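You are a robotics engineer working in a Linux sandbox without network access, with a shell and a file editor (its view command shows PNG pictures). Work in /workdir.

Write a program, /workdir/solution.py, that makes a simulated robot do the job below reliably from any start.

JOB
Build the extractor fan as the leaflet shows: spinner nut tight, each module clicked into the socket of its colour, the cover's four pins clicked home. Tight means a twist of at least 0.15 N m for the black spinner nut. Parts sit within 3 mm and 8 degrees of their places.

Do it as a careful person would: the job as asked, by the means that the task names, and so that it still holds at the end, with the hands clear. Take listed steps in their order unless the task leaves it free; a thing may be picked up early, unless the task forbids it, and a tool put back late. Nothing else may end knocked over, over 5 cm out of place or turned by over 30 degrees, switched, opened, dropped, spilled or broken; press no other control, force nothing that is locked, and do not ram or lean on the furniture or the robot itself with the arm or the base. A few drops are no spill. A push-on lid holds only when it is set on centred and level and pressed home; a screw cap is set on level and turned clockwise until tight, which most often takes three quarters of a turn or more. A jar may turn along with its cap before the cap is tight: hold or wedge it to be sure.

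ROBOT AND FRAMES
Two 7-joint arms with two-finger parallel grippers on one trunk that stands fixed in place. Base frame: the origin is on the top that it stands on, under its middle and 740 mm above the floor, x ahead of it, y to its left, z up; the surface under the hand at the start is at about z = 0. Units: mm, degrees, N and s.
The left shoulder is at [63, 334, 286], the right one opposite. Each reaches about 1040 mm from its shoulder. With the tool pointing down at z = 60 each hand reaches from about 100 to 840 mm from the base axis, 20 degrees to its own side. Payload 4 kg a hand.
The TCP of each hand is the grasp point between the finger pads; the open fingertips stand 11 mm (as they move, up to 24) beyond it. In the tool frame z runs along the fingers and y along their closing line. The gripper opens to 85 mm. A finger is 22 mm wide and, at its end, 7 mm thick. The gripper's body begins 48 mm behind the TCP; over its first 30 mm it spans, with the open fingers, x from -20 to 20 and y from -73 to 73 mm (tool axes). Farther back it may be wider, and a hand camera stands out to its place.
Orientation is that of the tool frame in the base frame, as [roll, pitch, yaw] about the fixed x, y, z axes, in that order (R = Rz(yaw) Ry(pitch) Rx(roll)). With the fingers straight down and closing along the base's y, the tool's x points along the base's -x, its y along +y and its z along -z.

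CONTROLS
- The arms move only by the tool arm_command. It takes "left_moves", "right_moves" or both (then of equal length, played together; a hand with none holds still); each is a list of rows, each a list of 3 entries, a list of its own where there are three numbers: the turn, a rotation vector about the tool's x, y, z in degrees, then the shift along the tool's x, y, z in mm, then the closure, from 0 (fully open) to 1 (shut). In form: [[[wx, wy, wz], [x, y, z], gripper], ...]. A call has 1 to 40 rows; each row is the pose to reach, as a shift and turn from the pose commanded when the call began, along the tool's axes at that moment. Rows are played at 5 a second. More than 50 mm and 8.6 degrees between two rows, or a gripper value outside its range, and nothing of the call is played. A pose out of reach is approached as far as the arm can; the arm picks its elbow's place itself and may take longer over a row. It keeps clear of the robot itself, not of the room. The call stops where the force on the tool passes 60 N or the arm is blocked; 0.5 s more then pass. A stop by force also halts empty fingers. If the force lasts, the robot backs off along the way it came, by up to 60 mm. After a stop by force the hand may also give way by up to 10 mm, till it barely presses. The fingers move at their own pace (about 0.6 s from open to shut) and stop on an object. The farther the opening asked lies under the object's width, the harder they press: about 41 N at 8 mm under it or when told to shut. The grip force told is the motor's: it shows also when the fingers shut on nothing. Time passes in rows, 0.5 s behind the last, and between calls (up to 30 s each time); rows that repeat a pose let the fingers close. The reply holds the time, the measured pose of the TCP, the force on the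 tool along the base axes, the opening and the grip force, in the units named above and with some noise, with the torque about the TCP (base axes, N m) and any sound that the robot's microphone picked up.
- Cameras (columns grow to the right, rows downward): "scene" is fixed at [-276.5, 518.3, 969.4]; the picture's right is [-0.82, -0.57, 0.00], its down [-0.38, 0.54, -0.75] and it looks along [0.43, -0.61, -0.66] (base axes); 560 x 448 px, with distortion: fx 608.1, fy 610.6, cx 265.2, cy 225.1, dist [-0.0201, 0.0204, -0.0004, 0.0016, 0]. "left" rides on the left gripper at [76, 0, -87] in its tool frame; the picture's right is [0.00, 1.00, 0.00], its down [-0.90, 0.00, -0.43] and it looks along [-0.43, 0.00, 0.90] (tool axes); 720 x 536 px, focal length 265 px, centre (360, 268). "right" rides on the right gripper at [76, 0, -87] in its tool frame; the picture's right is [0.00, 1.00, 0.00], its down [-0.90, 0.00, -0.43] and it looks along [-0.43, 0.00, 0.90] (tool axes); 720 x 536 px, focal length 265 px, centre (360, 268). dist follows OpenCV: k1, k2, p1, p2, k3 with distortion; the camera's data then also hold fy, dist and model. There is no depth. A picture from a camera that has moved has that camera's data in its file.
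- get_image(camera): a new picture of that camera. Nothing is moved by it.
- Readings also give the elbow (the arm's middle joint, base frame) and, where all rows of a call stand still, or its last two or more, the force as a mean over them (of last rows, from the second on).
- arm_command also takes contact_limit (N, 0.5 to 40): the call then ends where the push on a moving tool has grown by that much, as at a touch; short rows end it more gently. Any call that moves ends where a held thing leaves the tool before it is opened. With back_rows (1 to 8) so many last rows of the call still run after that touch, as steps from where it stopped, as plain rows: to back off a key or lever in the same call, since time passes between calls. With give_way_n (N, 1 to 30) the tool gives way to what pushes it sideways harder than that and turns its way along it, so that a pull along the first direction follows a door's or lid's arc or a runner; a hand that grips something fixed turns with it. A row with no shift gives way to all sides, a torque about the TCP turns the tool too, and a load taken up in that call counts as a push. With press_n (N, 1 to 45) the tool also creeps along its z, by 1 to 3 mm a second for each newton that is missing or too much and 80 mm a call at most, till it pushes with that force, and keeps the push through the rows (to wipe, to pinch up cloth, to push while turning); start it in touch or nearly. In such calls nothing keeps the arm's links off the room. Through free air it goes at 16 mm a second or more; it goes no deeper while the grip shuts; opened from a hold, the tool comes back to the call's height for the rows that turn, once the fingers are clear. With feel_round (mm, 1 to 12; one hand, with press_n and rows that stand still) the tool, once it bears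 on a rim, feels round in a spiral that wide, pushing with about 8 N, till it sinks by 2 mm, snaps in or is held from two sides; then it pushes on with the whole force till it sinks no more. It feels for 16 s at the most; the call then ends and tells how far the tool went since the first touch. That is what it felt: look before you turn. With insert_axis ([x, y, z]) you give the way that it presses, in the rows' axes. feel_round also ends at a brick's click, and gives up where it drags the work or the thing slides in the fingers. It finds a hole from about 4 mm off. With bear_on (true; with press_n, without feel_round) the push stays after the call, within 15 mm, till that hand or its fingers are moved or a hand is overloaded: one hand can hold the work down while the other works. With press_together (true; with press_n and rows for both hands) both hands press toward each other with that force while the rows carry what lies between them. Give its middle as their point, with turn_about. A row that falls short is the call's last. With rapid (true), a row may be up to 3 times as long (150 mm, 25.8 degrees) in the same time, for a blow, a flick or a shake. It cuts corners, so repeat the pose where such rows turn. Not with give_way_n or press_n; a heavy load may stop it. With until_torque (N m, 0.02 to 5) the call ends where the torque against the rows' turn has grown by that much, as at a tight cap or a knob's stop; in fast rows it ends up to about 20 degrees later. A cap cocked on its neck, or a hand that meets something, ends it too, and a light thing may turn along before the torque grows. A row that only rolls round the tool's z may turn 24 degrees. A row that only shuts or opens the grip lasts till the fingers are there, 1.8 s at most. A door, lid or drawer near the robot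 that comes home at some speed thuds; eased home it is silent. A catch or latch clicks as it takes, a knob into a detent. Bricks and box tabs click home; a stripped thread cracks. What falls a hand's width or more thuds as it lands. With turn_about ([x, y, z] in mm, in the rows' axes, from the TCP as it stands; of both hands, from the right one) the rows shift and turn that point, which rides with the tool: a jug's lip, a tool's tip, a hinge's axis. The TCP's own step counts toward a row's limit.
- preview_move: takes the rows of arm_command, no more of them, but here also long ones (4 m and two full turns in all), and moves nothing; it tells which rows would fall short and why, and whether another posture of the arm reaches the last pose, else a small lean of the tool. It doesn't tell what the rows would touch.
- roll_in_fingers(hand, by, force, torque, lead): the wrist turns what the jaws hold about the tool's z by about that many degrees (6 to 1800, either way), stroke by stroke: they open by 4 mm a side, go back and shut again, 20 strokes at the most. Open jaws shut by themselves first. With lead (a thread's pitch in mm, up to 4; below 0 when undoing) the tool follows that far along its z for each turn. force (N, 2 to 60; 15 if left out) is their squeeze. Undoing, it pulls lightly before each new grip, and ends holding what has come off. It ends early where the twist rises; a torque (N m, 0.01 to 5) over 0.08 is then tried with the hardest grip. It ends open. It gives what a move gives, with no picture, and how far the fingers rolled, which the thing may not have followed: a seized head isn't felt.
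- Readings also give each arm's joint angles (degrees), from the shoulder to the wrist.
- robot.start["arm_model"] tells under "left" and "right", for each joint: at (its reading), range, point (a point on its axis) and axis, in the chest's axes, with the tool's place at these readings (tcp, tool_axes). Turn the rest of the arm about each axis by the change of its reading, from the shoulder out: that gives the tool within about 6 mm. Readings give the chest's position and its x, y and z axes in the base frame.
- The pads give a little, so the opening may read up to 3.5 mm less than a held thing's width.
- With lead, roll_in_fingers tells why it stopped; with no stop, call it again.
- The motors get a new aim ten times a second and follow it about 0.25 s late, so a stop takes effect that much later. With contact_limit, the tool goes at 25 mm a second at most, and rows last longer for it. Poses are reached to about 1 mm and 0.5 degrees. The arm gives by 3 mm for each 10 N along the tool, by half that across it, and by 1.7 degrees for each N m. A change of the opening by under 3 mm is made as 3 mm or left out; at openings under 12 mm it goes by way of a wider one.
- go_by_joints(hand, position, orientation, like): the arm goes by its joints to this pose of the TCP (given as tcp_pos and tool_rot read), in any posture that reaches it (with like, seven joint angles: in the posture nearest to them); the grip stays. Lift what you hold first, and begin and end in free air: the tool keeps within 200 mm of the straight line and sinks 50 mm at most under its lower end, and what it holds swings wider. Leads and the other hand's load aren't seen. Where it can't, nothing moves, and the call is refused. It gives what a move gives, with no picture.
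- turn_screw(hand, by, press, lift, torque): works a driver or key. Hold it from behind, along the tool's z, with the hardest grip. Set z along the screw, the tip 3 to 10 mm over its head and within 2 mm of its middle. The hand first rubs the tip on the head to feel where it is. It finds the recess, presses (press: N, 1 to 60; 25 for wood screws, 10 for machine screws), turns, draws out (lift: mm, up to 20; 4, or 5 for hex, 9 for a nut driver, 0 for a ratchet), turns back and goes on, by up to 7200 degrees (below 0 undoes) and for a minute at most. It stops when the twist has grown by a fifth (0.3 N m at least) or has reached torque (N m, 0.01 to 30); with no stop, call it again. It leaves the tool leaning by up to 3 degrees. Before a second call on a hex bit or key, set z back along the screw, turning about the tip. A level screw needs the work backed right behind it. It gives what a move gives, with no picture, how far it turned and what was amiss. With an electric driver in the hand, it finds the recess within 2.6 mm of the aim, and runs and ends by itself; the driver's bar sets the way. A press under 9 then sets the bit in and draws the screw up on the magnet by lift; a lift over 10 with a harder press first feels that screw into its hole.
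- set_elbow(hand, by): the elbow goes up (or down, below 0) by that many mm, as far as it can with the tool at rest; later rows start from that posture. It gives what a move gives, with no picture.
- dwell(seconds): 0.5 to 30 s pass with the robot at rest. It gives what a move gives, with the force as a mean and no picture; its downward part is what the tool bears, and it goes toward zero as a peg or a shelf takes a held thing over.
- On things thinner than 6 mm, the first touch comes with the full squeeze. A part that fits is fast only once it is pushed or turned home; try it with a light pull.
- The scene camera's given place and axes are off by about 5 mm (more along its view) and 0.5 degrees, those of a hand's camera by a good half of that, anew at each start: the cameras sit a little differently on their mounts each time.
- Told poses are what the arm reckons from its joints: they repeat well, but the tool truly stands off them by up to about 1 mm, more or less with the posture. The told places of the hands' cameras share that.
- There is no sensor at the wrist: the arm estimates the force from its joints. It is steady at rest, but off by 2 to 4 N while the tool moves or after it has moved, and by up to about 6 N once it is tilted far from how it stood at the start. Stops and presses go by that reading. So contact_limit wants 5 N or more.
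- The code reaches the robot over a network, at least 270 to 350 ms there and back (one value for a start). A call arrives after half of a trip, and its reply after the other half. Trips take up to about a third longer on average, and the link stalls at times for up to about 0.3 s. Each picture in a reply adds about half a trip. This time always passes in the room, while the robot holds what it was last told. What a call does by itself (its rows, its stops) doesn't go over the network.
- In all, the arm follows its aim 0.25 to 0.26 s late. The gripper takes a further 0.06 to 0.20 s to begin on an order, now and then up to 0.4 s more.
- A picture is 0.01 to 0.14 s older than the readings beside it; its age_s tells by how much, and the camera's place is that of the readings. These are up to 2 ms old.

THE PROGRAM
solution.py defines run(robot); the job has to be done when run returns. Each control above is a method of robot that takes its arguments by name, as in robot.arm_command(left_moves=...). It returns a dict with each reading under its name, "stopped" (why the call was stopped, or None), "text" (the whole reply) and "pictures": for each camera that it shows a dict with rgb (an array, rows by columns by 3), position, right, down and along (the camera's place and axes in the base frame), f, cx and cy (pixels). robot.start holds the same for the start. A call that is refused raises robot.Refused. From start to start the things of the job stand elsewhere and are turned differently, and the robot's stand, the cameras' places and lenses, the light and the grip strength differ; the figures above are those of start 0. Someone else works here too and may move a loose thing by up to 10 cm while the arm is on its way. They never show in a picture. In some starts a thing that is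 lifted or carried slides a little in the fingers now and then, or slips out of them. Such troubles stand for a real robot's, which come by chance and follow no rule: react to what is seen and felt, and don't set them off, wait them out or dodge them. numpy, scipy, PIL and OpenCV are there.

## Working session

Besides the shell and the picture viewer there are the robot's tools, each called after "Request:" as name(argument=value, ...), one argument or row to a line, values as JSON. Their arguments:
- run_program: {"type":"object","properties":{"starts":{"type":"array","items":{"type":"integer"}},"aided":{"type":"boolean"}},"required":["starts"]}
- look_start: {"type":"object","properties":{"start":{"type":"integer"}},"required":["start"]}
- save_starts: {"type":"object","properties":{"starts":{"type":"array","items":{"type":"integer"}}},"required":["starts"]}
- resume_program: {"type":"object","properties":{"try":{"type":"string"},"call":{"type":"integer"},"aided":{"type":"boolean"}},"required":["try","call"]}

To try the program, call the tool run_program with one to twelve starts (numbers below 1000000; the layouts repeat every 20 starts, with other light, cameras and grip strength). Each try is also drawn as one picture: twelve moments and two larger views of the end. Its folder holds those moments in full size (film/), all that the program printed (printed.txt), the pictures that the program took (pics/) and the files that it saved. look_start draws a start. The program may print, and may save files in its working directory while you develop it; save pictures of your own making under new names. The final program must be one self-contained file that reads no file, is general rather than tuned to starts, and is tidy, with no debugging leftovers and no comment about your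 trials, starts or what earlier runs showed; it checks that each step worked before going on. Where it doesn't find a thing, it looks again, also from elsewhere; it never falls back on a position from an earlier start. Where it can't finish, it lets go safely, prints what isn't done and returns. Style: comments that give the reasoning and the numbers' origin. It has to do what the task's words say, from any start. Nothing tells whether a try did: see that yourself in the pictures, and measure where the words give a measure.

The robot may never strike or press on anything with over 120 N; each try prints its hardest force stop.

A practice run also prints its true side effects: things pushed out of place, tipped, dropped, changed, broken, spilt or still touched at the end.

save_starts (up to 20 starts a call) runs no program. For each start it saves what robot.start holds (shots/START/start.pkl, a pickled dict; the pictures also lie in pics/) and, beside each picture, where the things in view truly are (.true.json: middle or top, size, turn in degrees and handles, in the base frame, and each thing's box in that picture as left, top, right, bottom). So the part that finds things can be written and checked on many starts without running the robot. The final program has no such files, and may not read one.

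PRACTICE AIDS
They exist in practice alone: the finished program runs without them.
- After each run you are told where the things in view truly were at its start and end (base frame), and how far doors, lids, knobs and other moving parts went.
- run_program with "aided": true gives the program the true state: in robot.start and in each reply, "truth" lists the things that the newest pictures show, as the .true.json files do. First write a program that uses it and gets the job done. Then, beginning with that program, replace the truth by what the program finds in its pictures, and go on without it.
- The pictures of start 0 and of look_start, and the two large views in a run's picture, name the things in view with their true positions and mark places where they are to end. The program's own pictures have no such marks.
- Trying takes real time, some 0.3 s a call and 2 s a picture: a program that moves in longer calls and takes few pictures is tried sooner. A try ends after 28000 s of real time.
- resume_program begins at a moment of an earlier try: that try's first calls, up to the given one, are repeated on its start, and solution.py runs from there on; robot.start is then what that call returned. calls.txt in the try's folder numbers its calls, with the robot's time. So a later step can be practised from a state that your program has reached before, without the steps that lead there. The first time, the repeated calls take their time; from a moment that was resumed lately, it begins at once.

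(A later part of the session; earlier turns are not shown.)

```bash
cd /workdir; wc -l src/*.py; cat src/1_geometry.py src/2_kit.py
```

```text
  141 src/1_geometry.py
  104 src/2_kit.py
  293 src/3_seeing.py
  212 src/4_hand.py
  626 src/5_job.py
 1376 total
"""Builds the extractor fan: motor, impeller, nut, four modules, cover, four pins.

Every part is found by its colour, measured by fitting its outline to the hand cameras' pictures,
measured again in the fingers just over its place, and set in by touch. Lengths are in mm, angles
in degrees; a pose is a 4 x 4 matrix in the base frame unless said otherwise.
"""
from contextlib import suppress
from dataclasses import dataclass
from itertools import product

import cv2
import numpy as np
from numpy.linalg import inv, norm
from scipy.spatial import ConvexHull
from scipy.spatial.transform import Rotation


class Setback(Exception):
    """A step didn't work out; it may be tried again."""


# ------------------------------------------------------------------------------------- geometry

def frame(shift=(0, 0, 0), turn=(0, 0, 0)):
    """The pose of a shift and a rotation vector."""
    pose = np.eye(4)
    pose[:3, :3] = Rotation.from_rotvec(np.array(turn, float), degrees=True).as_matrix()
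    pose[:3, 3] = shift
    return pose


def turn_of(pose):
    return Rotation.from_matrix(pose[:3, :3]).as_rotvec(degrees=True)


def apply(pose, points):
    return np.asarray(points, float) @ pose[:3, :3].T + pose[:3, 3]


def spun(pose, angle):
    """The pose turned about its own z."""
    return pose @ frame(turn=(0, 0, angle))


def raised(pose, height):
    return frame((0, 0, height)) @ pose


def bearing(vector):
    return np.degrees(np.arctan2(vector[1], vector[0]))


def yaw_of(pose):
    """The turn about the vertical, read off the y axis, which stays level when a tool leans."""
    return bearing(pose[:3, 1]) - 90


def tilt_of(pose):
    return np.degrees(np.arccos(np.clip(pose[2, 2], -1, 1)))


def wrap(angle, period=360):
    return (angle + period / 2) % period - period / 2


def near(pose, other, distance, angle):
    between = inv(pose) @ other
    return norm(between[:3, 3]) < distance and norm(turn_of(between)) < angle


def ramp(value, low, high):
    return np.clip((value - low) / (high - low), 0, 1)


def box(length, width, bottom, top, bevel=0.0):
    return np.array([(i * (length / 2 - a), j * (width / 2 - b), z)
                     for i, j in product((-1, 1), repeat=2)
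                     for a, b, c in ((0, bevel, bevel), (bevel, 0, bevel), (bevel, bevel, 0))
                     for z in (bottom + c, top - c)])


def lathe(profile, at=(0, 0), sides=24):
    """The corners of a round body, from (radius, height) pairs."""
    return np.array([(at[0] + r * np.cos(a), at[1] + r * np.sin(a), z) for r, z in profile
                     for a in np.arange(sides) * 2 * np.pi / sides])


def disc(radius, height, at=(0, 0)):
    """A thin disc, to stand for a hole or for the sheen on a flat top."""
    return lathe([(radius, height), (radius, height + 0.05)], at)


class Shape:
    """A body made of convex pieces, each given as (stuff, corners)."""

    def __init__(self, pieces):
        self.stuff = np.array([stuff for stuff, _ in pieces])
        self.corners = np.vstack([corners for _, corners in pieces])
        planes, edges, owner, self.first = [], [], [], []
        for piece, (_, corners) in enumerate(pieces):
            hull = ConvexHull(corners)
            self.first.append(sum(map(len, planes)))
            planes.append(np.unique(hull.equations.round(5), axis=0))
            for face, side in product(range(len(hull.simplices)), range(3)):
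                other = hull.neighbors[face, side]
                normals = hull.equations[[face, other], :3]
                if face < other and norm(normals[0] - normals[1]) > 1e-4:
                    edges.append([*corners[np.delete(hull.simplices[face], side)], *normals])
                    owner.append(piece)
        self.planes, self.edges, self.owner = np.vstack(planes), np.array(edges), np.array(owner)

    def gap(self, points):
        """How near the nearest of the points comes (a lower bound; below 0 inside)."""
        beyond = points @ self.planes[:, :3].T + self.planes[:, 3]
        return np.maximum.reduceat(beyond, self.first, axis=1).min()

    def cast(self, eye, points):
        """For the rays from eye to points: the share of the way to the first hit, and its stuff."""
        rate = (points - eye) @ self.planes[:, :3].T
        rate[abs(rate) < 1e-9] = 1e-9
        way = -(self.planes[:, :3] @ eye + self.planes[:, 3]) / rate
        enter = np.maximum.reduceat(np.where(rate < 0, way, 0), self.first, axis=1)
        leave = np.minimum.reduceat(np.where(rate > 0, way, np.inf), self.first, axis=1)
        enter[enter >= leave] = np.inf
        return enter.min(1), self.stuff[enter.argmin(1)]

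    def outline(self, eye, spacing):
        """Points on the pieces' silhouettes, spacing radians apart, with outward normals and stuff."""
        a, b, one, other = self.edges.transpose(1, 0, 2)
        rim = (((eye - a) * one).sum(1) > 0) != (((eye - a) * other).sum(1) > 0)
        a, b, away, owner = a[rim], b[rim], (one + other)[rim], self.owner[rim]
        out = np.cross(b - a, a - eye)
        size = np.maximum(norm(out, axis=1), 1e-9)
        out *= (np.sign((out * away).sum(1)) / size)[:, None]
        span = size / ((a - eye) ** 2).sum(1)
        stops = np.arange(spacing / 2, span.sum() - 1e-9, spacing)
        edge = np.searchsorted(span.cumsum(), stops)
        share = (span.cumsum()[edge] - stops) / span[edge]
        return a[edge] + share[:, None] * (b - a)[edge], out[edge], self.stuff[owner[edge]]


# -------------------------------------------------------------------------------------- the kit
# The sizes were measured on the parts from several camera views. The housing's frame lies in the
# middle of its plate's top; a part's frame lies in the middle of its foot.

SOCKETS = {'red': (-58, -56), 'green': (58, -56), 'orange': (-58, 56), 'blue': (58, 56)}
POSTS = [(66, 0), (0, 66), (-66, 0), (0, -66)]
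PLATE_HEIGHT = 44       # of the plate's top over the work board, on its two blocks
SOCKET_HEIGHT = 7.4
POST_HEIGHT = 36
COVER_TOP = 42
BUILT_HEIGHT = 61       # nothing stands higher over the plate than a pin that is not yet pressed
THREAD_PITCH = 1.25


def housing_shape():
    ring = lathe([(1, 0)], sides=16)
    duct, edge = 46 * ring, 80 * ring / abs(ring).max(1, keepdims=True)
    pieces = [('plain', np.array([rim[j] + (0, 0, z) for rim in (duct, edge) for j in (k - 1, k)
                                  for z in (-3, 0)])) for k in range(16)]       # the plate
    pieces += [('plain', box(43, 43, -43, -26))]                                # the motor's seat
    pieces += [('plain', box(124, 26, -PLATE_HEIGHT, -3) + (0, y, 0)) for y in (-67, 67)]
    wall = [(23.7, 29.6, 0), (23.7, 29.6, SOCKET_HEIGHT), (20.6, 26.6, SOCKET_HEIGHT),
            (19, 25, 6.6), (19, 25, 0)]
    signs = [(1, 1), (-1, 1), (-1, -1), (1, -1), (1, 1)]
    for (colour, (x, y)), side in product(SOCKETS.items(), range(4)):
        pieces.append((colour, np.array([(x + i * length / 2, y + j * width / 2, z)
                                         for length, width, z in wall for i, j in signs[side:side + 2]])))
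    pieces += [('plain', lathe([(7.5, 0), (7.5, POST_HEIGHT)], post, 12)) for post in POSTS]
    return Shape(pieces)


def impeller_shape():
    rim = [(14, 7), (36.8, 13.7), (38.8, 13.4), (40.3, 11.7), (43.1, 0.5)]
    blade = apply(frame((0, 0, 5.9), (17.5, 0, 0)),
                  [(r, side * half, z) for r, half in rim for side in (-1, 1) for z in (-0.8, 0.8)])
    return Shape([('teal', lathe([(16, 0), (16, 23)])), ('hole', disc(4.25, 23))]
                 + [('teal', apply(frame(turn=(0, 0, 30 + 60 * k)), blade)) for k in range(6)])


HOUSING = housing_shape()
IMPELLER = impeller_shape()
MOTOR = Shape([('black', box(36, 36, 0, 20, 0.3)), ('orange', lathe([(16.3, 20), (16.3, 29)])),
               ('steel', lathe([(10.1, 29), (10.1, 33)])),
               ('steel', lathe([(4, 33), (4, 64.5), (3, 65.5)], sides=12))])
NUT = Shape([('black', lathe([(13, 0), (13, 11.5), (9, 16)])), ('sheen', disc(9, 16))])
COVER = Shape([('white', box(167.2, 167.2, 0, COVER_TOP)), ('plain', lathe([(17, COVER_TOP), (17, 57)]))]
              + [('hole', disc(4, COVER_TOP, post)) for post in POSTS])
PIN = Shape([('grey', lathe([(9, 18), (9, 26.2), (7.3, 28)])),
             ('grey', lathe([(1.8, 0), (3, 3), (3, 18)], sides=12))])
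RACK = Shape([('plain', box(175, 26, 0, 19.7))])
PIN_IN_RACK = Shape([('grey', lathe([(9, 18), (9, 26.2), (7.3, 28)])), ('plain', lathe([(14, 0), (14, 18)]))])


@dataclass(eq=False)
class Part:
    name: str
    shape: Shape
    patches: list       # what it is searched by, as (colour, radius, height); its own colour first
    period: float       # it looks the same after this turn; 0 if round
    grip: float         # the fingertips' height over its foot when it is held from above
    waist: float        # where they cross its axis when it is held aslant, having fallen over
    widths: tuple       # its width there: one if round, else along its y and its x
    home: tuple         # its place in the housing's frame
    entry: float        # so far over its place it meets what guides it
    loose: float = 0    # so far over its place it stops until it is screwed or pressed home
    pose: np.ndarray = None     # where it was last seen
    upset: bool = False         # it has been handled, so it needn't stand on the board any more
    clicked: bool = False
    seat: np.ndarray = None     # once it is fitted: its pose in the housing's frame

    @property
    def colour(self):
        return self.patches[0][0]

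    @property
    def height(self):
        return self.shape.corners[:, 2].max()

    @property
    def middle(self):
        return 0, 0, self.patches[0][2]

    @property
    def fallen(self):
        return tilt_of(self.pose) > 25

    def goes_in(self, held):
        """Whether it can be set in as it is held. A pin can't be stood up first, so it goes in aslant."""
        return not self.fallen or (self.shape is PIN and abs(lean_against(held)) < 60)


def kit():
    """The parts in the leaflet's order."""
    parts = [Part('motor', MOTOR, [('orange', 20, 26), ('steel', 10, 33)], 90, 36.5, 50, (8,), (0, 0, -40), 14),
             Part('impeller', IMPELLER, [('teal', 34, 10)], 60, 14, 18, (32,), (0, 0, -7), 33),
             Part('nut', NUT, [('black', 13, 10), ('steel', 13, 10)], 0, 2.6, 7, (26,), (0, 0, 16), 10, 7)]
    parts += [Part(f'{colour} module', Shape([(colour, box(18, 24, 0, 26, 0.6))]), [(colour, 14, 15)],
                   180, 12, 15, (24, 18), (*at, 0), SOCKET_HEIGHT, 6.3) for colour, at in SOCKETS.items()]
    parts += [Part('cover', COVER, [('white', 83, COVER_TOP)], 180, 44.5, 52, (34,), (0, 0, -3), 39)]
    parts += [Part(f'pin {number}', PIN, [('grey', 9, 24)], 0, 19.5, 21, (18,), (*post, 23), 16, 10)
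              for number, post in enumerate(POSTS, 1)]
    return parts
```

```bash
cd /workdir; cat src/3_seeing.py
```

```text
# --------------------------------------------------------------------------------------- seeing
# Colours are compared as logarithms of red, green and blue, so that brightness drops out.

# Directions of the strong colours in the plane (log red/green, log green/blue).
HUES = {'red': (1, 0), 'brown': (0.92, 0.39), 'orange': (0.72, 0.69), 'green': (-0.64, 0.77),
        'teal': (-1, 0), 'blue': (-0.47, -0.88)}

# For each stuff, mixes of the log colours; at its outline at least one of them falls outward,
# whether the brown board, wood, white plastic or the impeller lies behind.
CUES = {'red': [(1, -1, 0)], 'orange': [(1, 0, -1)], 'green': [(-0.5, 1, -0.5)], 'blue': [(-1, 0, 1)],
        'teal': [(-1, 1, 0)], 'white': [(0.4, 0.4, 0.5)], 'steel': [(-1, 0, 1)],
        'black': [(-1.5, 0, 0.5), (-1, 0, 1), (0.7, -1, 0)], 'grey': [(-1.2, -0.3, 0.6), (-1, 0, 1)],
        'hole': [(-0.7, -0.7, -0.7)], 'sheen': [(0.7, 0.7, 0.7)]}

# Pictures are searched as plan views of the table in front of the robot, in cells of 2 mm.
CELL, PLAN_CORNER, PLAN_SIZE = 2.0, np.array([60.0, -800.0]), (330, 700)
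FINGER_ROW = 292        # the fingers fill a hand camera's picture from this row down


def to_cell(xy):
    return (np.asarray(xy)[..., :2] - PLAN_CORNER) / CELL


def to_place(cell):
    return np.asarray(cell) * CELL + PLAN_CORNER


PLAN_PLACES = to_place(np.stack(np.meshgrid(*map(np.arange, PLAN_SIZE)), -1))


def blur(plan, sigma):
    return cv2.GaussianBlur(np.float32(plan), (0, 0), sigma / CELL)


def peaks(plan, least, count):
    """The places of a plan's highest local peaks."""
    plan = np.float32(plan)
    rows, columns = np.nonzero((plan >= cv2.dilate(plan, np.ones((9, 9)))) & (plan > least))
    return [to_place((columns[k], rows[k])) for k in np.argsort(-plan[rows, columns])[:count]]


class View:
    """A hand camera's picture. hides lists what rides in front of it, as (shape, pose)."""

    def __init__(self, picture, mount, hides):
        self.rgb = np.asarray(picture['rgb'], np.float32)
        self.focal = picture['f']
        self.centre = np.array([picture['cx'], picture['cy']]) - 0.5
        told = frame(picture['position'])
        told[:3, :3] = Rotation.from_matrix(
            np.transpose([picture['right'], picture['down'], picture['along']])).as_matrix()
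        self.pose, self.hides = told @ mount, hides
        self.tint = np.zeros(3, np.float32)

    def pixels(self, points):
        seen = apply(inv(self.pose), points)
        return self.focal * seen[..., :2] / np.maximum(seen[..., 2:], 1e-3) + self.centre

    def sample(self, pixels):
        pixels = np.float32(pixels)
        return cv2.remap(self.rgb, pixels[..., 0], pixels[..., 1], cv2.INTER_LINEAR,
                         borderMode=cv2.BORDER_REPLICATE)

    def logs(self, rgb):
        return np.log(rgb + 12) - self.tint     # the 12 keeps the grain in black parts small

    def plan(self, level):
        """The log colours on a level plane, and which of its cells the picture shows."""
        pixels = self.pixels(np.dstack([PLAN_PLACES, np.full(PLAN_SIZE[::-1], level)]))
        shown = ((pixels > 0) & (pixels < (self.rgb.shape[1] - 1, FINGER_ROW))).all(-1)
        return self.logs(self.sample(np.clip(pixels, -1, 1e4))), shown

    def visible_outline(self, shape, pose, others):
        """The shape's outline as far as it shows: points, outward normals, stuff, and its share."""
        eye = apply(inv(pose), self.pose[:3, 3])
        points, out, stuff = shape.outline(eye, 2 / self.focal)
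        out = out * norm(points - eye, axis=1, keepdims=True) / self.focal    # one pixel long
        keep = np.isin(stuff, list(CUES)) & (shape.cast(eye, points - 0.6 * out)[1] == stuff)
        for beyond in (0.3, 1.5):
            way, behind = shape.cast(eye, points + beyond * out)
            keep &= np.isinf(way) | ((way > 0.97) & (behind != stuff))
        whole = max(keep.sum(), 1)
        points, out, stuff = apply(pose, points[keep]), out[keep] @ pose[:3, :3].T, stuff[keep]
        pixels = self.pixels(points)
        keep = ((pixels > 4) & (pixels < np.subtract(self.rgb.shape[1::-1], 5))).all(1)
        for (other, where), side in product([*others, *self.hides], (-2, 2)):
            back = inv(where)
            way, behind = other.cast(apply(back, self.pose[:3, 3]), apply(back, points + side * out))
            keep &= np.isinf(way) | ((way > 0.99) & (behind != stuff) & (behind != 'hole'))
        return points[keep], out[keep], stuff[keep], keep.sum() / whole

    def shows_colour(self, shape, pose, others, colour):
        """Whether a shape has its own colour just inside its outline."""
        points, out, stuff, _ = self.visible_outline(shape, pose, others)
        inside = (points - 2 * out)[stuff == colour]
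        return len(inside) > 0 and np.median(likeness(self.logs(self.sample(self.pixels(inside)[None])), colour)) > 0.14

    def edges(self, points, out, stuff, reach):
        """Searches across an outline, reach pixels each way, for the edge in the picture.

        Gives the edge's offset in pixels, whether it is a clear one, and how the outline moves
        across itself in pixels for each mm that its point moves.
        """
        pixels = self.pixels(points)
        ray = points - self.pose[:3, 3]
        along = self.pixels(points + 0.01 * np.cross(ray, out)) - pixels
        along /= norm(along, axis=1, keepdims=True)
        across = along[:, ::-1] * (1, -1)
        across *= np.sign(((self.pixels(points + out) - pixels) * across).sum(1, keepdims=True))
        steps = np.arange(-reach - 2, reach + 2.01, 0.5)
        line = pixels[:, None] + steps[:, None] * across[:, None]
        profile = sum(self.sample(line + k * along[:, None]) for k in (-1, 0, 1)) / 3
        cue = np.einsum('psc,pkc->psk', self.logs(profile), [(CUES[name] * 3)[:3] for name in stuff])
        fall = (cue[:, 2:-6] - cue[:, 6:-2]).max(2)
        best = (fall * (1 - 0.4 * (steps[4:-4] / reach) ** 2)).argmax(1)
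        each = np.arange(len(points))
        # A blurred edge lies where the two colours beside it mix half and half.
        window = profile[each[:, None], best[:, None] + np.arange(9)]
        window -= window[:, -2:].mean(1, keepdims=True)
        step = window[:, :2].mean(1)
        inside = np.einsum('psc,pc->ps', window, step) / np.maximum((step ** 2).sum(1), 1)[:, None]
        offset = steps[best + 4] + 0.5 * (np.clip(inside, 0, 1).sum(1) - 4.5)
        slope = np.column_stack([across * self.focal, -(across * (pixels - self.centre)).sum(1)])
        slope = slope @ self.pose[:3, :3].T / (ray @ self.pose[:3, 2])[:, None]
        return offset, fall[each, best] > 0.08, slope


def likeness(logs, colour):
    """How strongly log colours lean toward a named colour; 0 for other colours."""
    warm, yellow = logs[..., 0] - logs[..., 1], logs[..., 1] - logs[..., 2]
    if colour not in HUES:      # black and grey have less colour than the board, which has 0.22
        return np.maximum(0.3 - np.hypot(warm, yellow), 0)
    a, b = HUES[colour]
    return np.maximum(a * warm + b * yellow - 1.2 * abs(a * yellow - b * warm), 0)


@dataclass
class Match:
    pose: np.ndarray
    support: float      # the share of the visible outline that lies on edges, in the worst view
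    overall: float      # the same over all views
    shown: float        # the share of the outline that is visible, in the best view
    mount: np.ndarray   # the correction to the camera's mount, if one was asked for


def fit(shape, pose, views, leeway, reaches=(6, 4, 2.5, 2), others=(), axes=None, mount=0):
    """Moves a shape until its outline lies on the pictures' edges (robust Gauss-Newton).

    leeway is how far the pose may be off: three shifts and three turns, along axes (a pose; else
    the shape's own). mount is the same for the camera's mount. others may hide the shape.
    """
    def levers(points, slope, about):
        turning = np.radians(np.cross(points - about[:3, 3], slope))
        return np.hstack([slope @ about[:3, :3], turning @ about[:3, :3]])

    # The 13th unknown is the third of a pixel by which blur and glare swell or shrink an outline.
    stiffness = np.maximum(np.r_[leeway, np.ones(6) * mount, 0.3], 1e-4) ** -2.0
    pivot = np.eye(4) if axes is None else inv(pose) @ axes
    moved, correction = np.zeros(13), np.eye(4)
    for reach in reaches:
        found, shown = [], 0
        for number, view in enumerate(views):
            points, out, stuff, share = view.visible_outline(shape, pose, others)
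            if len(points) >= 10:
                offsets, clear, slope = view.edges(points, out, stuff, reach)
                ones = np.ones(len(points))
                rows = np.c_[levers(points, slope, pose @ pivot), -levers(points, slope, view.pose), ones]
                # Neighbouring points err alike, so a view counts as 80 points at the most.
                found.append((rows, offsets, clear * min(1, 80 / len(points)), stuff, number * ones))
                shown = max(shown, share)
        if not found:
            return Match(pose, 0, 0, 0, correction)
        rows, offsets, trust, stuff, source = map(np.concatenate, zip(*found))
        step = np.zeros(13)
        for scale in np.geomspace(reach / 2, 0.4, 8):
            weighted = rows.T * (trust / (1 + ((offsets - rows @ step) / scale) ** 2))
            step = np.linalg.solve(weighted @ rows + np.diag(stiffness), weighted @ offsets - stiffness * moved)
        moved[:12] += step[:12]
        pose = pose @ pivot @ frame(step[:3], step[3:6]) @ inv(pivot)
        shift = frame(step[6:9], step[9:12])
        correction = correction @ shift
        for view in views:
            view.pose = view.pose @ shift
    agrees = (trust > 0) & (abs(offsets - rows @ step) < 1)
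    counts = agrees | (stuff != 'sheen')    # a sheen depends on the light and may be missing
    support = min(agrees[source == k].sum() / max(counts[source == k].sum(), 1) for k in set(source))
    return Match(pose, support, agrees.sum() / max(counts.sum(), 1), shown, correction)


def spot_pattern(marks, least, level):
    """The pose at which each of several plans answers at its own offset; marks are (plan, offset)."""
    pose = None
    for yaw in range(0, 360, 4):
        score = np.inf
        for plan, at in marks:
            x, y, _ = apply(frame(turn=(0, 0, yaw)), (*at, 0)) / CELL
            score = np.minimum(score, np.roll(plan, (-round(y), -round(x)), (0, 1)))
        if score.max() > least:
            least, pose = score.max(), frame((*peaks(score, 0, 1)[0], level), (0, 0, yaw))
    return pose


def spot_housing(view, level):
    """A rough pose of the housing, from its four coloured sockets."""
    logs, shown = view.plan(level + SOCKET_HEIGHT / 2)
    marks = []
    for colour, at in SOCKETS.items():
        # The top-hat keeps the sockets' thin walls and drops wide patches such as the board.
        walls = cv2.morphologyEx(blur(likeness(logs, colour), 1.5), cv2.MORPH_TOPHAT, np.ones((7, 7)))
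        marks.append((blur(walls * shown, 9), at))
    return spot_pattern(marks, 0.004, level)


def spot_cover(view, level):
    """A rough pose of the cover, from its four holes; the louvres run along its y."""
    logs, shown = view.plan(level + COVER_TOP)
    bright = blur(logs.mean(2), 1)
    ring = cv2.circle(np.zeros((9, 9), np.uint8), (4, 4), 4, 1)
    spots = blur(cv2.dilate((cv2.erode(bright, ring) - bright) * shown, np.ones((3, 3))), 2)
    pose = spot_pattern([(spots, at) for at in POSTS], 0.1, level)
    if pose is None:
        return None
    lines = np.array([[(x, y, COVER_TOP) for x in range(-40, 41)] for y in (-30, 30)])
    return max((pose, spun(pose, 90)),
               key=lambda way: view.sample(view.pixels(apply(way, lines))).std(1).sum())


def spot_board(views, level):
    """Places all over the brown work board."""
    brown = 0
    for view in views:
        logs, shown = view.plan(level)
        brown = np.maximum(brown, blur(likeness(logs, 'brown') * shown, 4))
    _, labels, sizes, _ = cv2.connectedComponentsWithStats(np.uint8(brown > 0.08))
    if len(sizes) < 2:
        raise Setback('the board was not found')
    return PLAN_PLACES[labels == 1 + sizes[1:, cv2.CC_STAT_AREA].argmax()]


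def patches_in(view, colour, radius, level):
    """A plan of a level that is high where a view shows a patch of a colour and radius."""
    logs, shown = view.plan(level)
    if colour in ('grey', 'steel'):     # cooler than the wood, board or coil around it
        like = 2 * (logs[..., 2] - logs[..., 0])
    elif colour == 'dark':
        like = -2 * logs.mean(2)
    else:   # The board has a likeness of 0.1 to several colours; with the cap, glare hardly matters.
        like = ramp(likeness(logs, colour), 0.12, 0.3)
    sigma = 0.7 * radius
    (yy, xy), (_, xx) = map(np.gradient, np.gradient(blur(like * shown, sigma) / (blur(shown, sigma) + 1e-3)))
    # The lesser curvature is high on a patch, but not along an edge or a line.
    curvature = (-(xx + yy) / 2 - np.hypot((xx - yy) / 2, xy)) * (sigma / CELL) ** 2
    return blur(curvature.clip(0) * shown, radius / 2)


def spot_part(view, part, level, region):
    """Rough poses at which the part may stand on a level, within a region of the plan."""
    if part.shape is COVER:
        return [pose for pose in [spot_cover(view, level)] if pose is not None]
    turns = np.arange(0, part.period, 30 if part.period > 60 else 20) if part.period else [0]
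    return [frame((*at, level), (0, 0, yaw)) for colour, radius, height in part.patches
            for at in peaks(patches_in(view, colour, radius, level + height) * region, 0.02, 10) for yaw in turns]


def spot_fallen(views, part, levels, region):
    """Rough poses at which a part may lie, any way up, where two views at least show a patch like it."""
    colour, radius, height = part.patches[0]
    spots = []
    for cue in [colour] + ['dark'] * (colour not in HUES):      # on grey or white, it has no other
        answers = np.array([np.sort([patches_in(view, cue, radius, level) for view in views], axis=0)[-2]
                            for level in levels])
        for at in peaks(answers.max(0) * region, 0.02, 6):
            column, row = to_cell(at).astype(int)
            spots.append((*at, levels[answers[:, row, column].argmax()]))
    rests = [(yaw, slant, 0) for slant in (0, 180) for yaw in np.arange(0, part.period or 1, 30)]
    if part.height > radius:
        rests += product(range(0, 360, 30), [90], (0, 90)[:len(part.widths)])
    return [frame(at, (0, 0, yaw)) @ spun(frame(turn=(0, slant, 0)), spin) @ frame((0, 0, -height))
            for at in spots for yaw, slant, spin in rests]


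def lettering(views, part, pose):
    """How clearly the face that is taken for a module's top bears the white lettering."""
    face = apply(pose, [[(x, y, part.height) for y in range(-8, 9)] for x in (-6, -1.5, 0, 1.5, 6)])
    found = [0]
    for view in views:
        sight = view.pose[:3, 3] - face[2, 8]
        if sight @ pose[:3, 2] > 0.25 * norm(sight):
            weakest = view.logs(view.sample(view.pixels(face))).min(2)
            found.append(weakest[1:4].mean() - weakest[[0, 4]].mean(1).max())
    return max(found)
```

```bash
cd /workdir; cat src/4_hand.py
```

```text
# ---------------------------------------------------------------------------------------- hands

CAMERA = np.array([76, 0, -87])     # in the tool's frame
# Points on the underside of the camera, round the gripper's body and round the wrist.
BODY = np.array([*product((65, 100), (-45, 0, 45), [-70]), *product((-45, 45), (-45, 45), (-130, -200, -310))])
WRIST = 309.5                       # from the TCP back to the wrist's centre (from arm_model)
REACH = (260, 715)                  # from shoulder to wrist, with the elbow 4 degrees off its stops


def tip_length(width):
    """How far the fingertips stand beyond the TCP: they swing on links 57 mm long."""
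    return np.sqrt(57.15 ** 2 - (width / 2 - 6.5) ** 2) - 33.4


def tool_pose(at, yaw, lean=0):
    """Fingers down, the camera opposite to the yaw's bearing; a lean lowers the camera."""
    return frame(at, (0, 0, yaw)) @ frame(turn=(0, 180 - lean, 0))


def finger_corners(width):
    """The convex pieces of both fingers in the tool's frame: pad, back, inner and outer link."""
    face, tip = width / 2, tip_length(width)
    pieces = [[(11, face, tip), (11, face + 8, tip), (11, face, tip - 38), (11, face + 8, tip - 38)],
              [(8, face + 8, tip - 6), (8, face + 14, tip - 10), (15, face + 8, -48), (15, face + 31, -40)],
              [(20, face, tip - 40), (20, face + 16, tip - 40), (20, 0, -55), (20, 30, -55)],
              [(14, face + 8, tip - 52), (14, face + 26, tip - 47), (14, 50, -88), (14, 73, -78)]]
    return [np.array([(i * x, side * y, z) for x, y, z in piece for i in (-1, 1)])
            for piece in pieces for side in (-1, 1)]


def hand_points(width):
    """Points all over the fingers, and on the rest of the hand, in the tool's frame."""
    return np.vstack([BODY] + [(piece[:, None] + piece)[np.triu_indices(8)] / 2 for piece in finger_corners(width)])


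def lean_against(held):
    """The tool's lean when what it holds is upright."""
    return np.degrees(np.arctan2(-held[0, 2], -held[2, 2]))


def grips(part):
    """The ways to hold a part across its axis with the closing line level: (cost, tool pose, width)."""
    round_part = len(part.widths) == 1
    first = bearing(part.pose[2]) if round_part and part.fallen else 0
    leans = (-50, -45, -35, 0, 35, 40) if part.fallen else (0, 10, 20, -10, 30, -20)
    for lean, turn in product(leans, range(0, 360, 15 if round_part else 90)):
        side, width = spun(part.pose, first + turn), part.widths[turn // 90 % len(part.widths)]
        against = wrap(lean + np.degrees(np.arctan2(-side[2, 0], side[2, 2])))
        if abs(side[2, 1]) > 0.45:
            continue
        # A leaning finger dips with one corner; the part then sits 4 mm nearer to that corner.
        height = part.waist if part.fallen else part.grip + 7 * abs(np.sin(np.radians(against)))
        pose = side @ frame((0, 0, height), (0, 180 - against, 0)) @ frame((-4 * np.sign(lean), 0, -tip_length(width)))
        yield abs(against) / 3 + 30 * abs(side[2, 1]), pose, width


class Hand:
    """One arm with its gripper and camera."""

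    def __init__(self, robot, side):
        self.robot, self.side = robot, side
        model = robot.start['arm_model'][side]
        self.shoulder = np.add(robot.start['chest position'], (*model['point'][0][:2], 0))
        self.outward = np.sign(self.shoulder[1])
        # +1 if the last joint's reading grows with the tool's yaw
        self.sense = -np.sign(np.dot(model['axis'][6], model['tool_axes'][2]))
        self.mount, self.tint = np.eye(4), None
        self.closure = 0.0
        self.load = self.held = None    # the part in the fingers, and its pose in the tool's frame
        self.heard = ''
        self.balked = []                # poses that the arm failed to reach
        self.read(robot.start)

    def call(self, control, **arguments):
        try:
            return getattr(self.robot, control)(**arguments)
        except self.robot.Refused as refusal:
            raise Setback(f'{control} was refused: {refusal}') from None

    def read(self, reply, aim=None):
        """Takes in a reply; aim is the pose that the call commanded, where that is known."""
        self.pose = frame(reply[f'{self.side}_tcp_pos'])
        self.pose[:3, :3] = Rotation.from_euler('xyz', reply[f'{self.side}_tool_rot'],
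                                                degrees=True).as_matrix()
        # Rows count from the commanded pose, which isn't told. The true one scatters round it by
        # 0.3 mm and stays behind it under a push; a stop brings the two together again.
        miss = np.eye(4) if aim is None else inv(self.pose) @ aim
        keep = 0.7 if norm(miss[:3, 3]) < 1.5 else 0 if reply['stopped'] else 1
        self.aim = self.pose @ frame(keep * miss[:3, 3], keep * turn_of(miss))
        self.width = reply[f'{self.side}_grip_width']
        self.joints = reply[f'{self.side}_joint angles']
        self.heard += reply.get('heard') or ''
        stopped = reply['stopped'] or ''
        if self.load and ('left the tool' in stopped or self.width < min(self.load.widths) - 5):
            lost, self.load = self.load, None
            lost.pose = self.pose @ self.held
            raise Setback(f'the {lost.name} slipped out of the fingers')
        return stopped

    def bearing(self, point):
        return bearing(point[:2] - self.shoulder[:2])

    def rest(self, y):
        """An easy pose high over the table."""
        at = np.array([390, y, 280])
        return tool_pose(at, self.bearing(at) + 180)

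    def strain(self, pose):
        """How awkward a pose is for this arm; infinite if it can't take it."""
        wrist = apply(pose, (0, 0, -WRIST))
        # The last joint is at its middle with the camera turned away from the shoulder.
        twist = abs(wrap(yaw_of(pose) - self.bearing(wrist) - 180))
        reach, from_other_arm = norm(wrist - self.shoulder), norm(wrist[:2] - self.shoulder[:2] * (1, -1))
        by_trunk = wrist[0] < self.shoulder[0] + 40
        if twist > 135 or by_trunk or from_other_arm < 150 or not REACH[0] < reach < REACH[1]:
            return np.inf
        # Folded up, stretched out or near the other arm, it swings its elbow far to move.
        awkward = (2 * (1 - ramp(reach, REACH[0], REACH[0] + 70)) + 8 * ramp(reach, REACH[1] - 50, REACH[1])
                   + 3 * (1 - ramp(from_other_arm, 150, 200)))
        failures = sum(near(pose, other, 60, angle) for other in self.balked for angle in (35, 181))
        return (twist / 90) ** 2 + awkward + 3 * failures

    def play(self, poses, **options):
        """Plays poses as rows, 20 a call so that none turns by half a circle. Tells why it stopped."""
        for first in range(0, len(poses), 20):
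            batch = poses[first:first + 20]
            steps = [inv(self.aim) @ pose for pose in batch]
            rows = [[turn_of(step).tolist(), step[:3, 3].tolist(), self.closure] for step in steps]
            reply = self.call('arm_command', **{f'{self.side}_moves': rows}, **options)
            stopped = self.read(reply, None if 'press_n' in options else batch[-1])
            if stopped:
                return stopped
            if not options and not near(self.pose, self.aim, 1.5, 1.5):
                self.aim = self.pose    # nothing pushes, so it stands where it is commanded to
                if not near(self.pose, batch[-1], 8, 5):
                    return 'it fell short'
        return ''

    def move(self, *goals, pace=40):
        """Goes through free air to the goals in straight lines, pace mm a row."""
        poses, here, joint = [], self.aim, self.joints[6]
        for goal in goals:
            # Turn the way round that keeps the last joint within its range.
            swing = wrap(self.bearing(goal[:3, 3]) - self.bearing(here[:3, 3]))
            turn = min(wrap(yaw_of(goal) - yaw_of(here)) + np.array([0, -360, 360]),
                       key=lambda angle: abs(joint + self.sense * (angle - swing)))
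            joint += self.sense * (turn - swing)
            rest = turn_of(inv(here) @ frame(turn=(0, 0, -turn)) @ goal)
            shift = goal[:3, 3] - here[:3, 3]
            count = int(max(norm(shift) / pace, (abs(turn) + norm(rest)) / 8)) + 1
            for share in np.arange(1, count + 1) / count:
                poses.append(frame(turn=(0, 0, share * turn)) @ here @ frame(turn=share * rest))
                poses[-1][:3, 3] = here[:3, 3] + share * shift
            here = goal
        stopped = self.play(poses + [here])
        if stopped:
            self.balked.append(here)
            raise Setback(f'the {self.side} hand did not arrive: {stopped}')

    def raise_elbow(self):
        """Left alone, the elbow drifts sideways from move to move until the shoulder meets its stops."""
        self.read(self.call('set_elbow', hand=self.side, by=200), self.aim)

    def unwind(self):
        """Goes by the joints into the plain posture for its pose, with the elbow up."""
        like = [-self.outward * self.bearing(self.pose[:3, 3]), 20, 0, 90, 0, 70, 0]
        angles = Rotation.from_matrix(self.pose[:3, :3]).as_euler('xyz', degrees=True)
        self.read(self.call('go_by_joints', hand=self.side, position=self.pose[:3, 3].tolist(),
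                            orientation=angles.tolist(), like=like))

    def rise(self, height, pace=10):
        self.move(raised(self.aim, height), pace=pace)

    def lower(self, depth, force, pace=2):
        """Goes straight down by depth, or until it bears on something with up to force."""
        count = min(int(abs(depth) / pace) + 1, 20)
        stopped = self.play([raised(self.aim, -depth * (k + 1) / count) for k in range(count)],
                            contact_limit=force)
        if self.pose[2, 3] - self.aim[2, 3] > 1.5:  # ease off, or it would spring down as the fingers open
            self.play([self.pose])
        return stopped

    def open_to(self, width):
        self.load = None
        self.closure = float(np.clip(1 - width / 85, 0, 1))
        self.play([self.aim] * 2)

    def roll(self, by, **options):
        """Screws what lies between the jaws, which end open. Tells whether its twist stopped that."""
        self.load, stopped = None, ''
        while by >= 6 and not stopped:      # a call lasts a minute at the most
            reply = self.call('roll_in_fingers', hand=self.side, by=by, force=15, lead=THREAD_PITCH,
                              **options)
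            stopped = self.read(reply)
            by -= max(reply.get('fingers rolled', 0), 30)
        self.closure = 1 - self.width / 85
        return 'twist' in stopped

    def look(self):
        fingers = Shape([('plain', corners) for corners in finger_corners(self.width)])
        view = View(self.call('get_image', camera=self.side)['pictures'][self.side], self.mount,
                    [(fingers, self.pose)])
        if self.tint is None:
            # The first picture is a wide one; its brighter parts are the grey table and white things.
            logs = view.logs(view.rgb[:FINGER_ROW].reshape(-1, 3))
            logs = logs[logs.max(1) < np.log(260)]
            bright = logs[logs.mean(1) > np.median(logs.mean(1))]
            self.tint = np.median(bright - bright.mean(1, keepdims=True), axis=0)
        view.tint = self.tint
        return view
```

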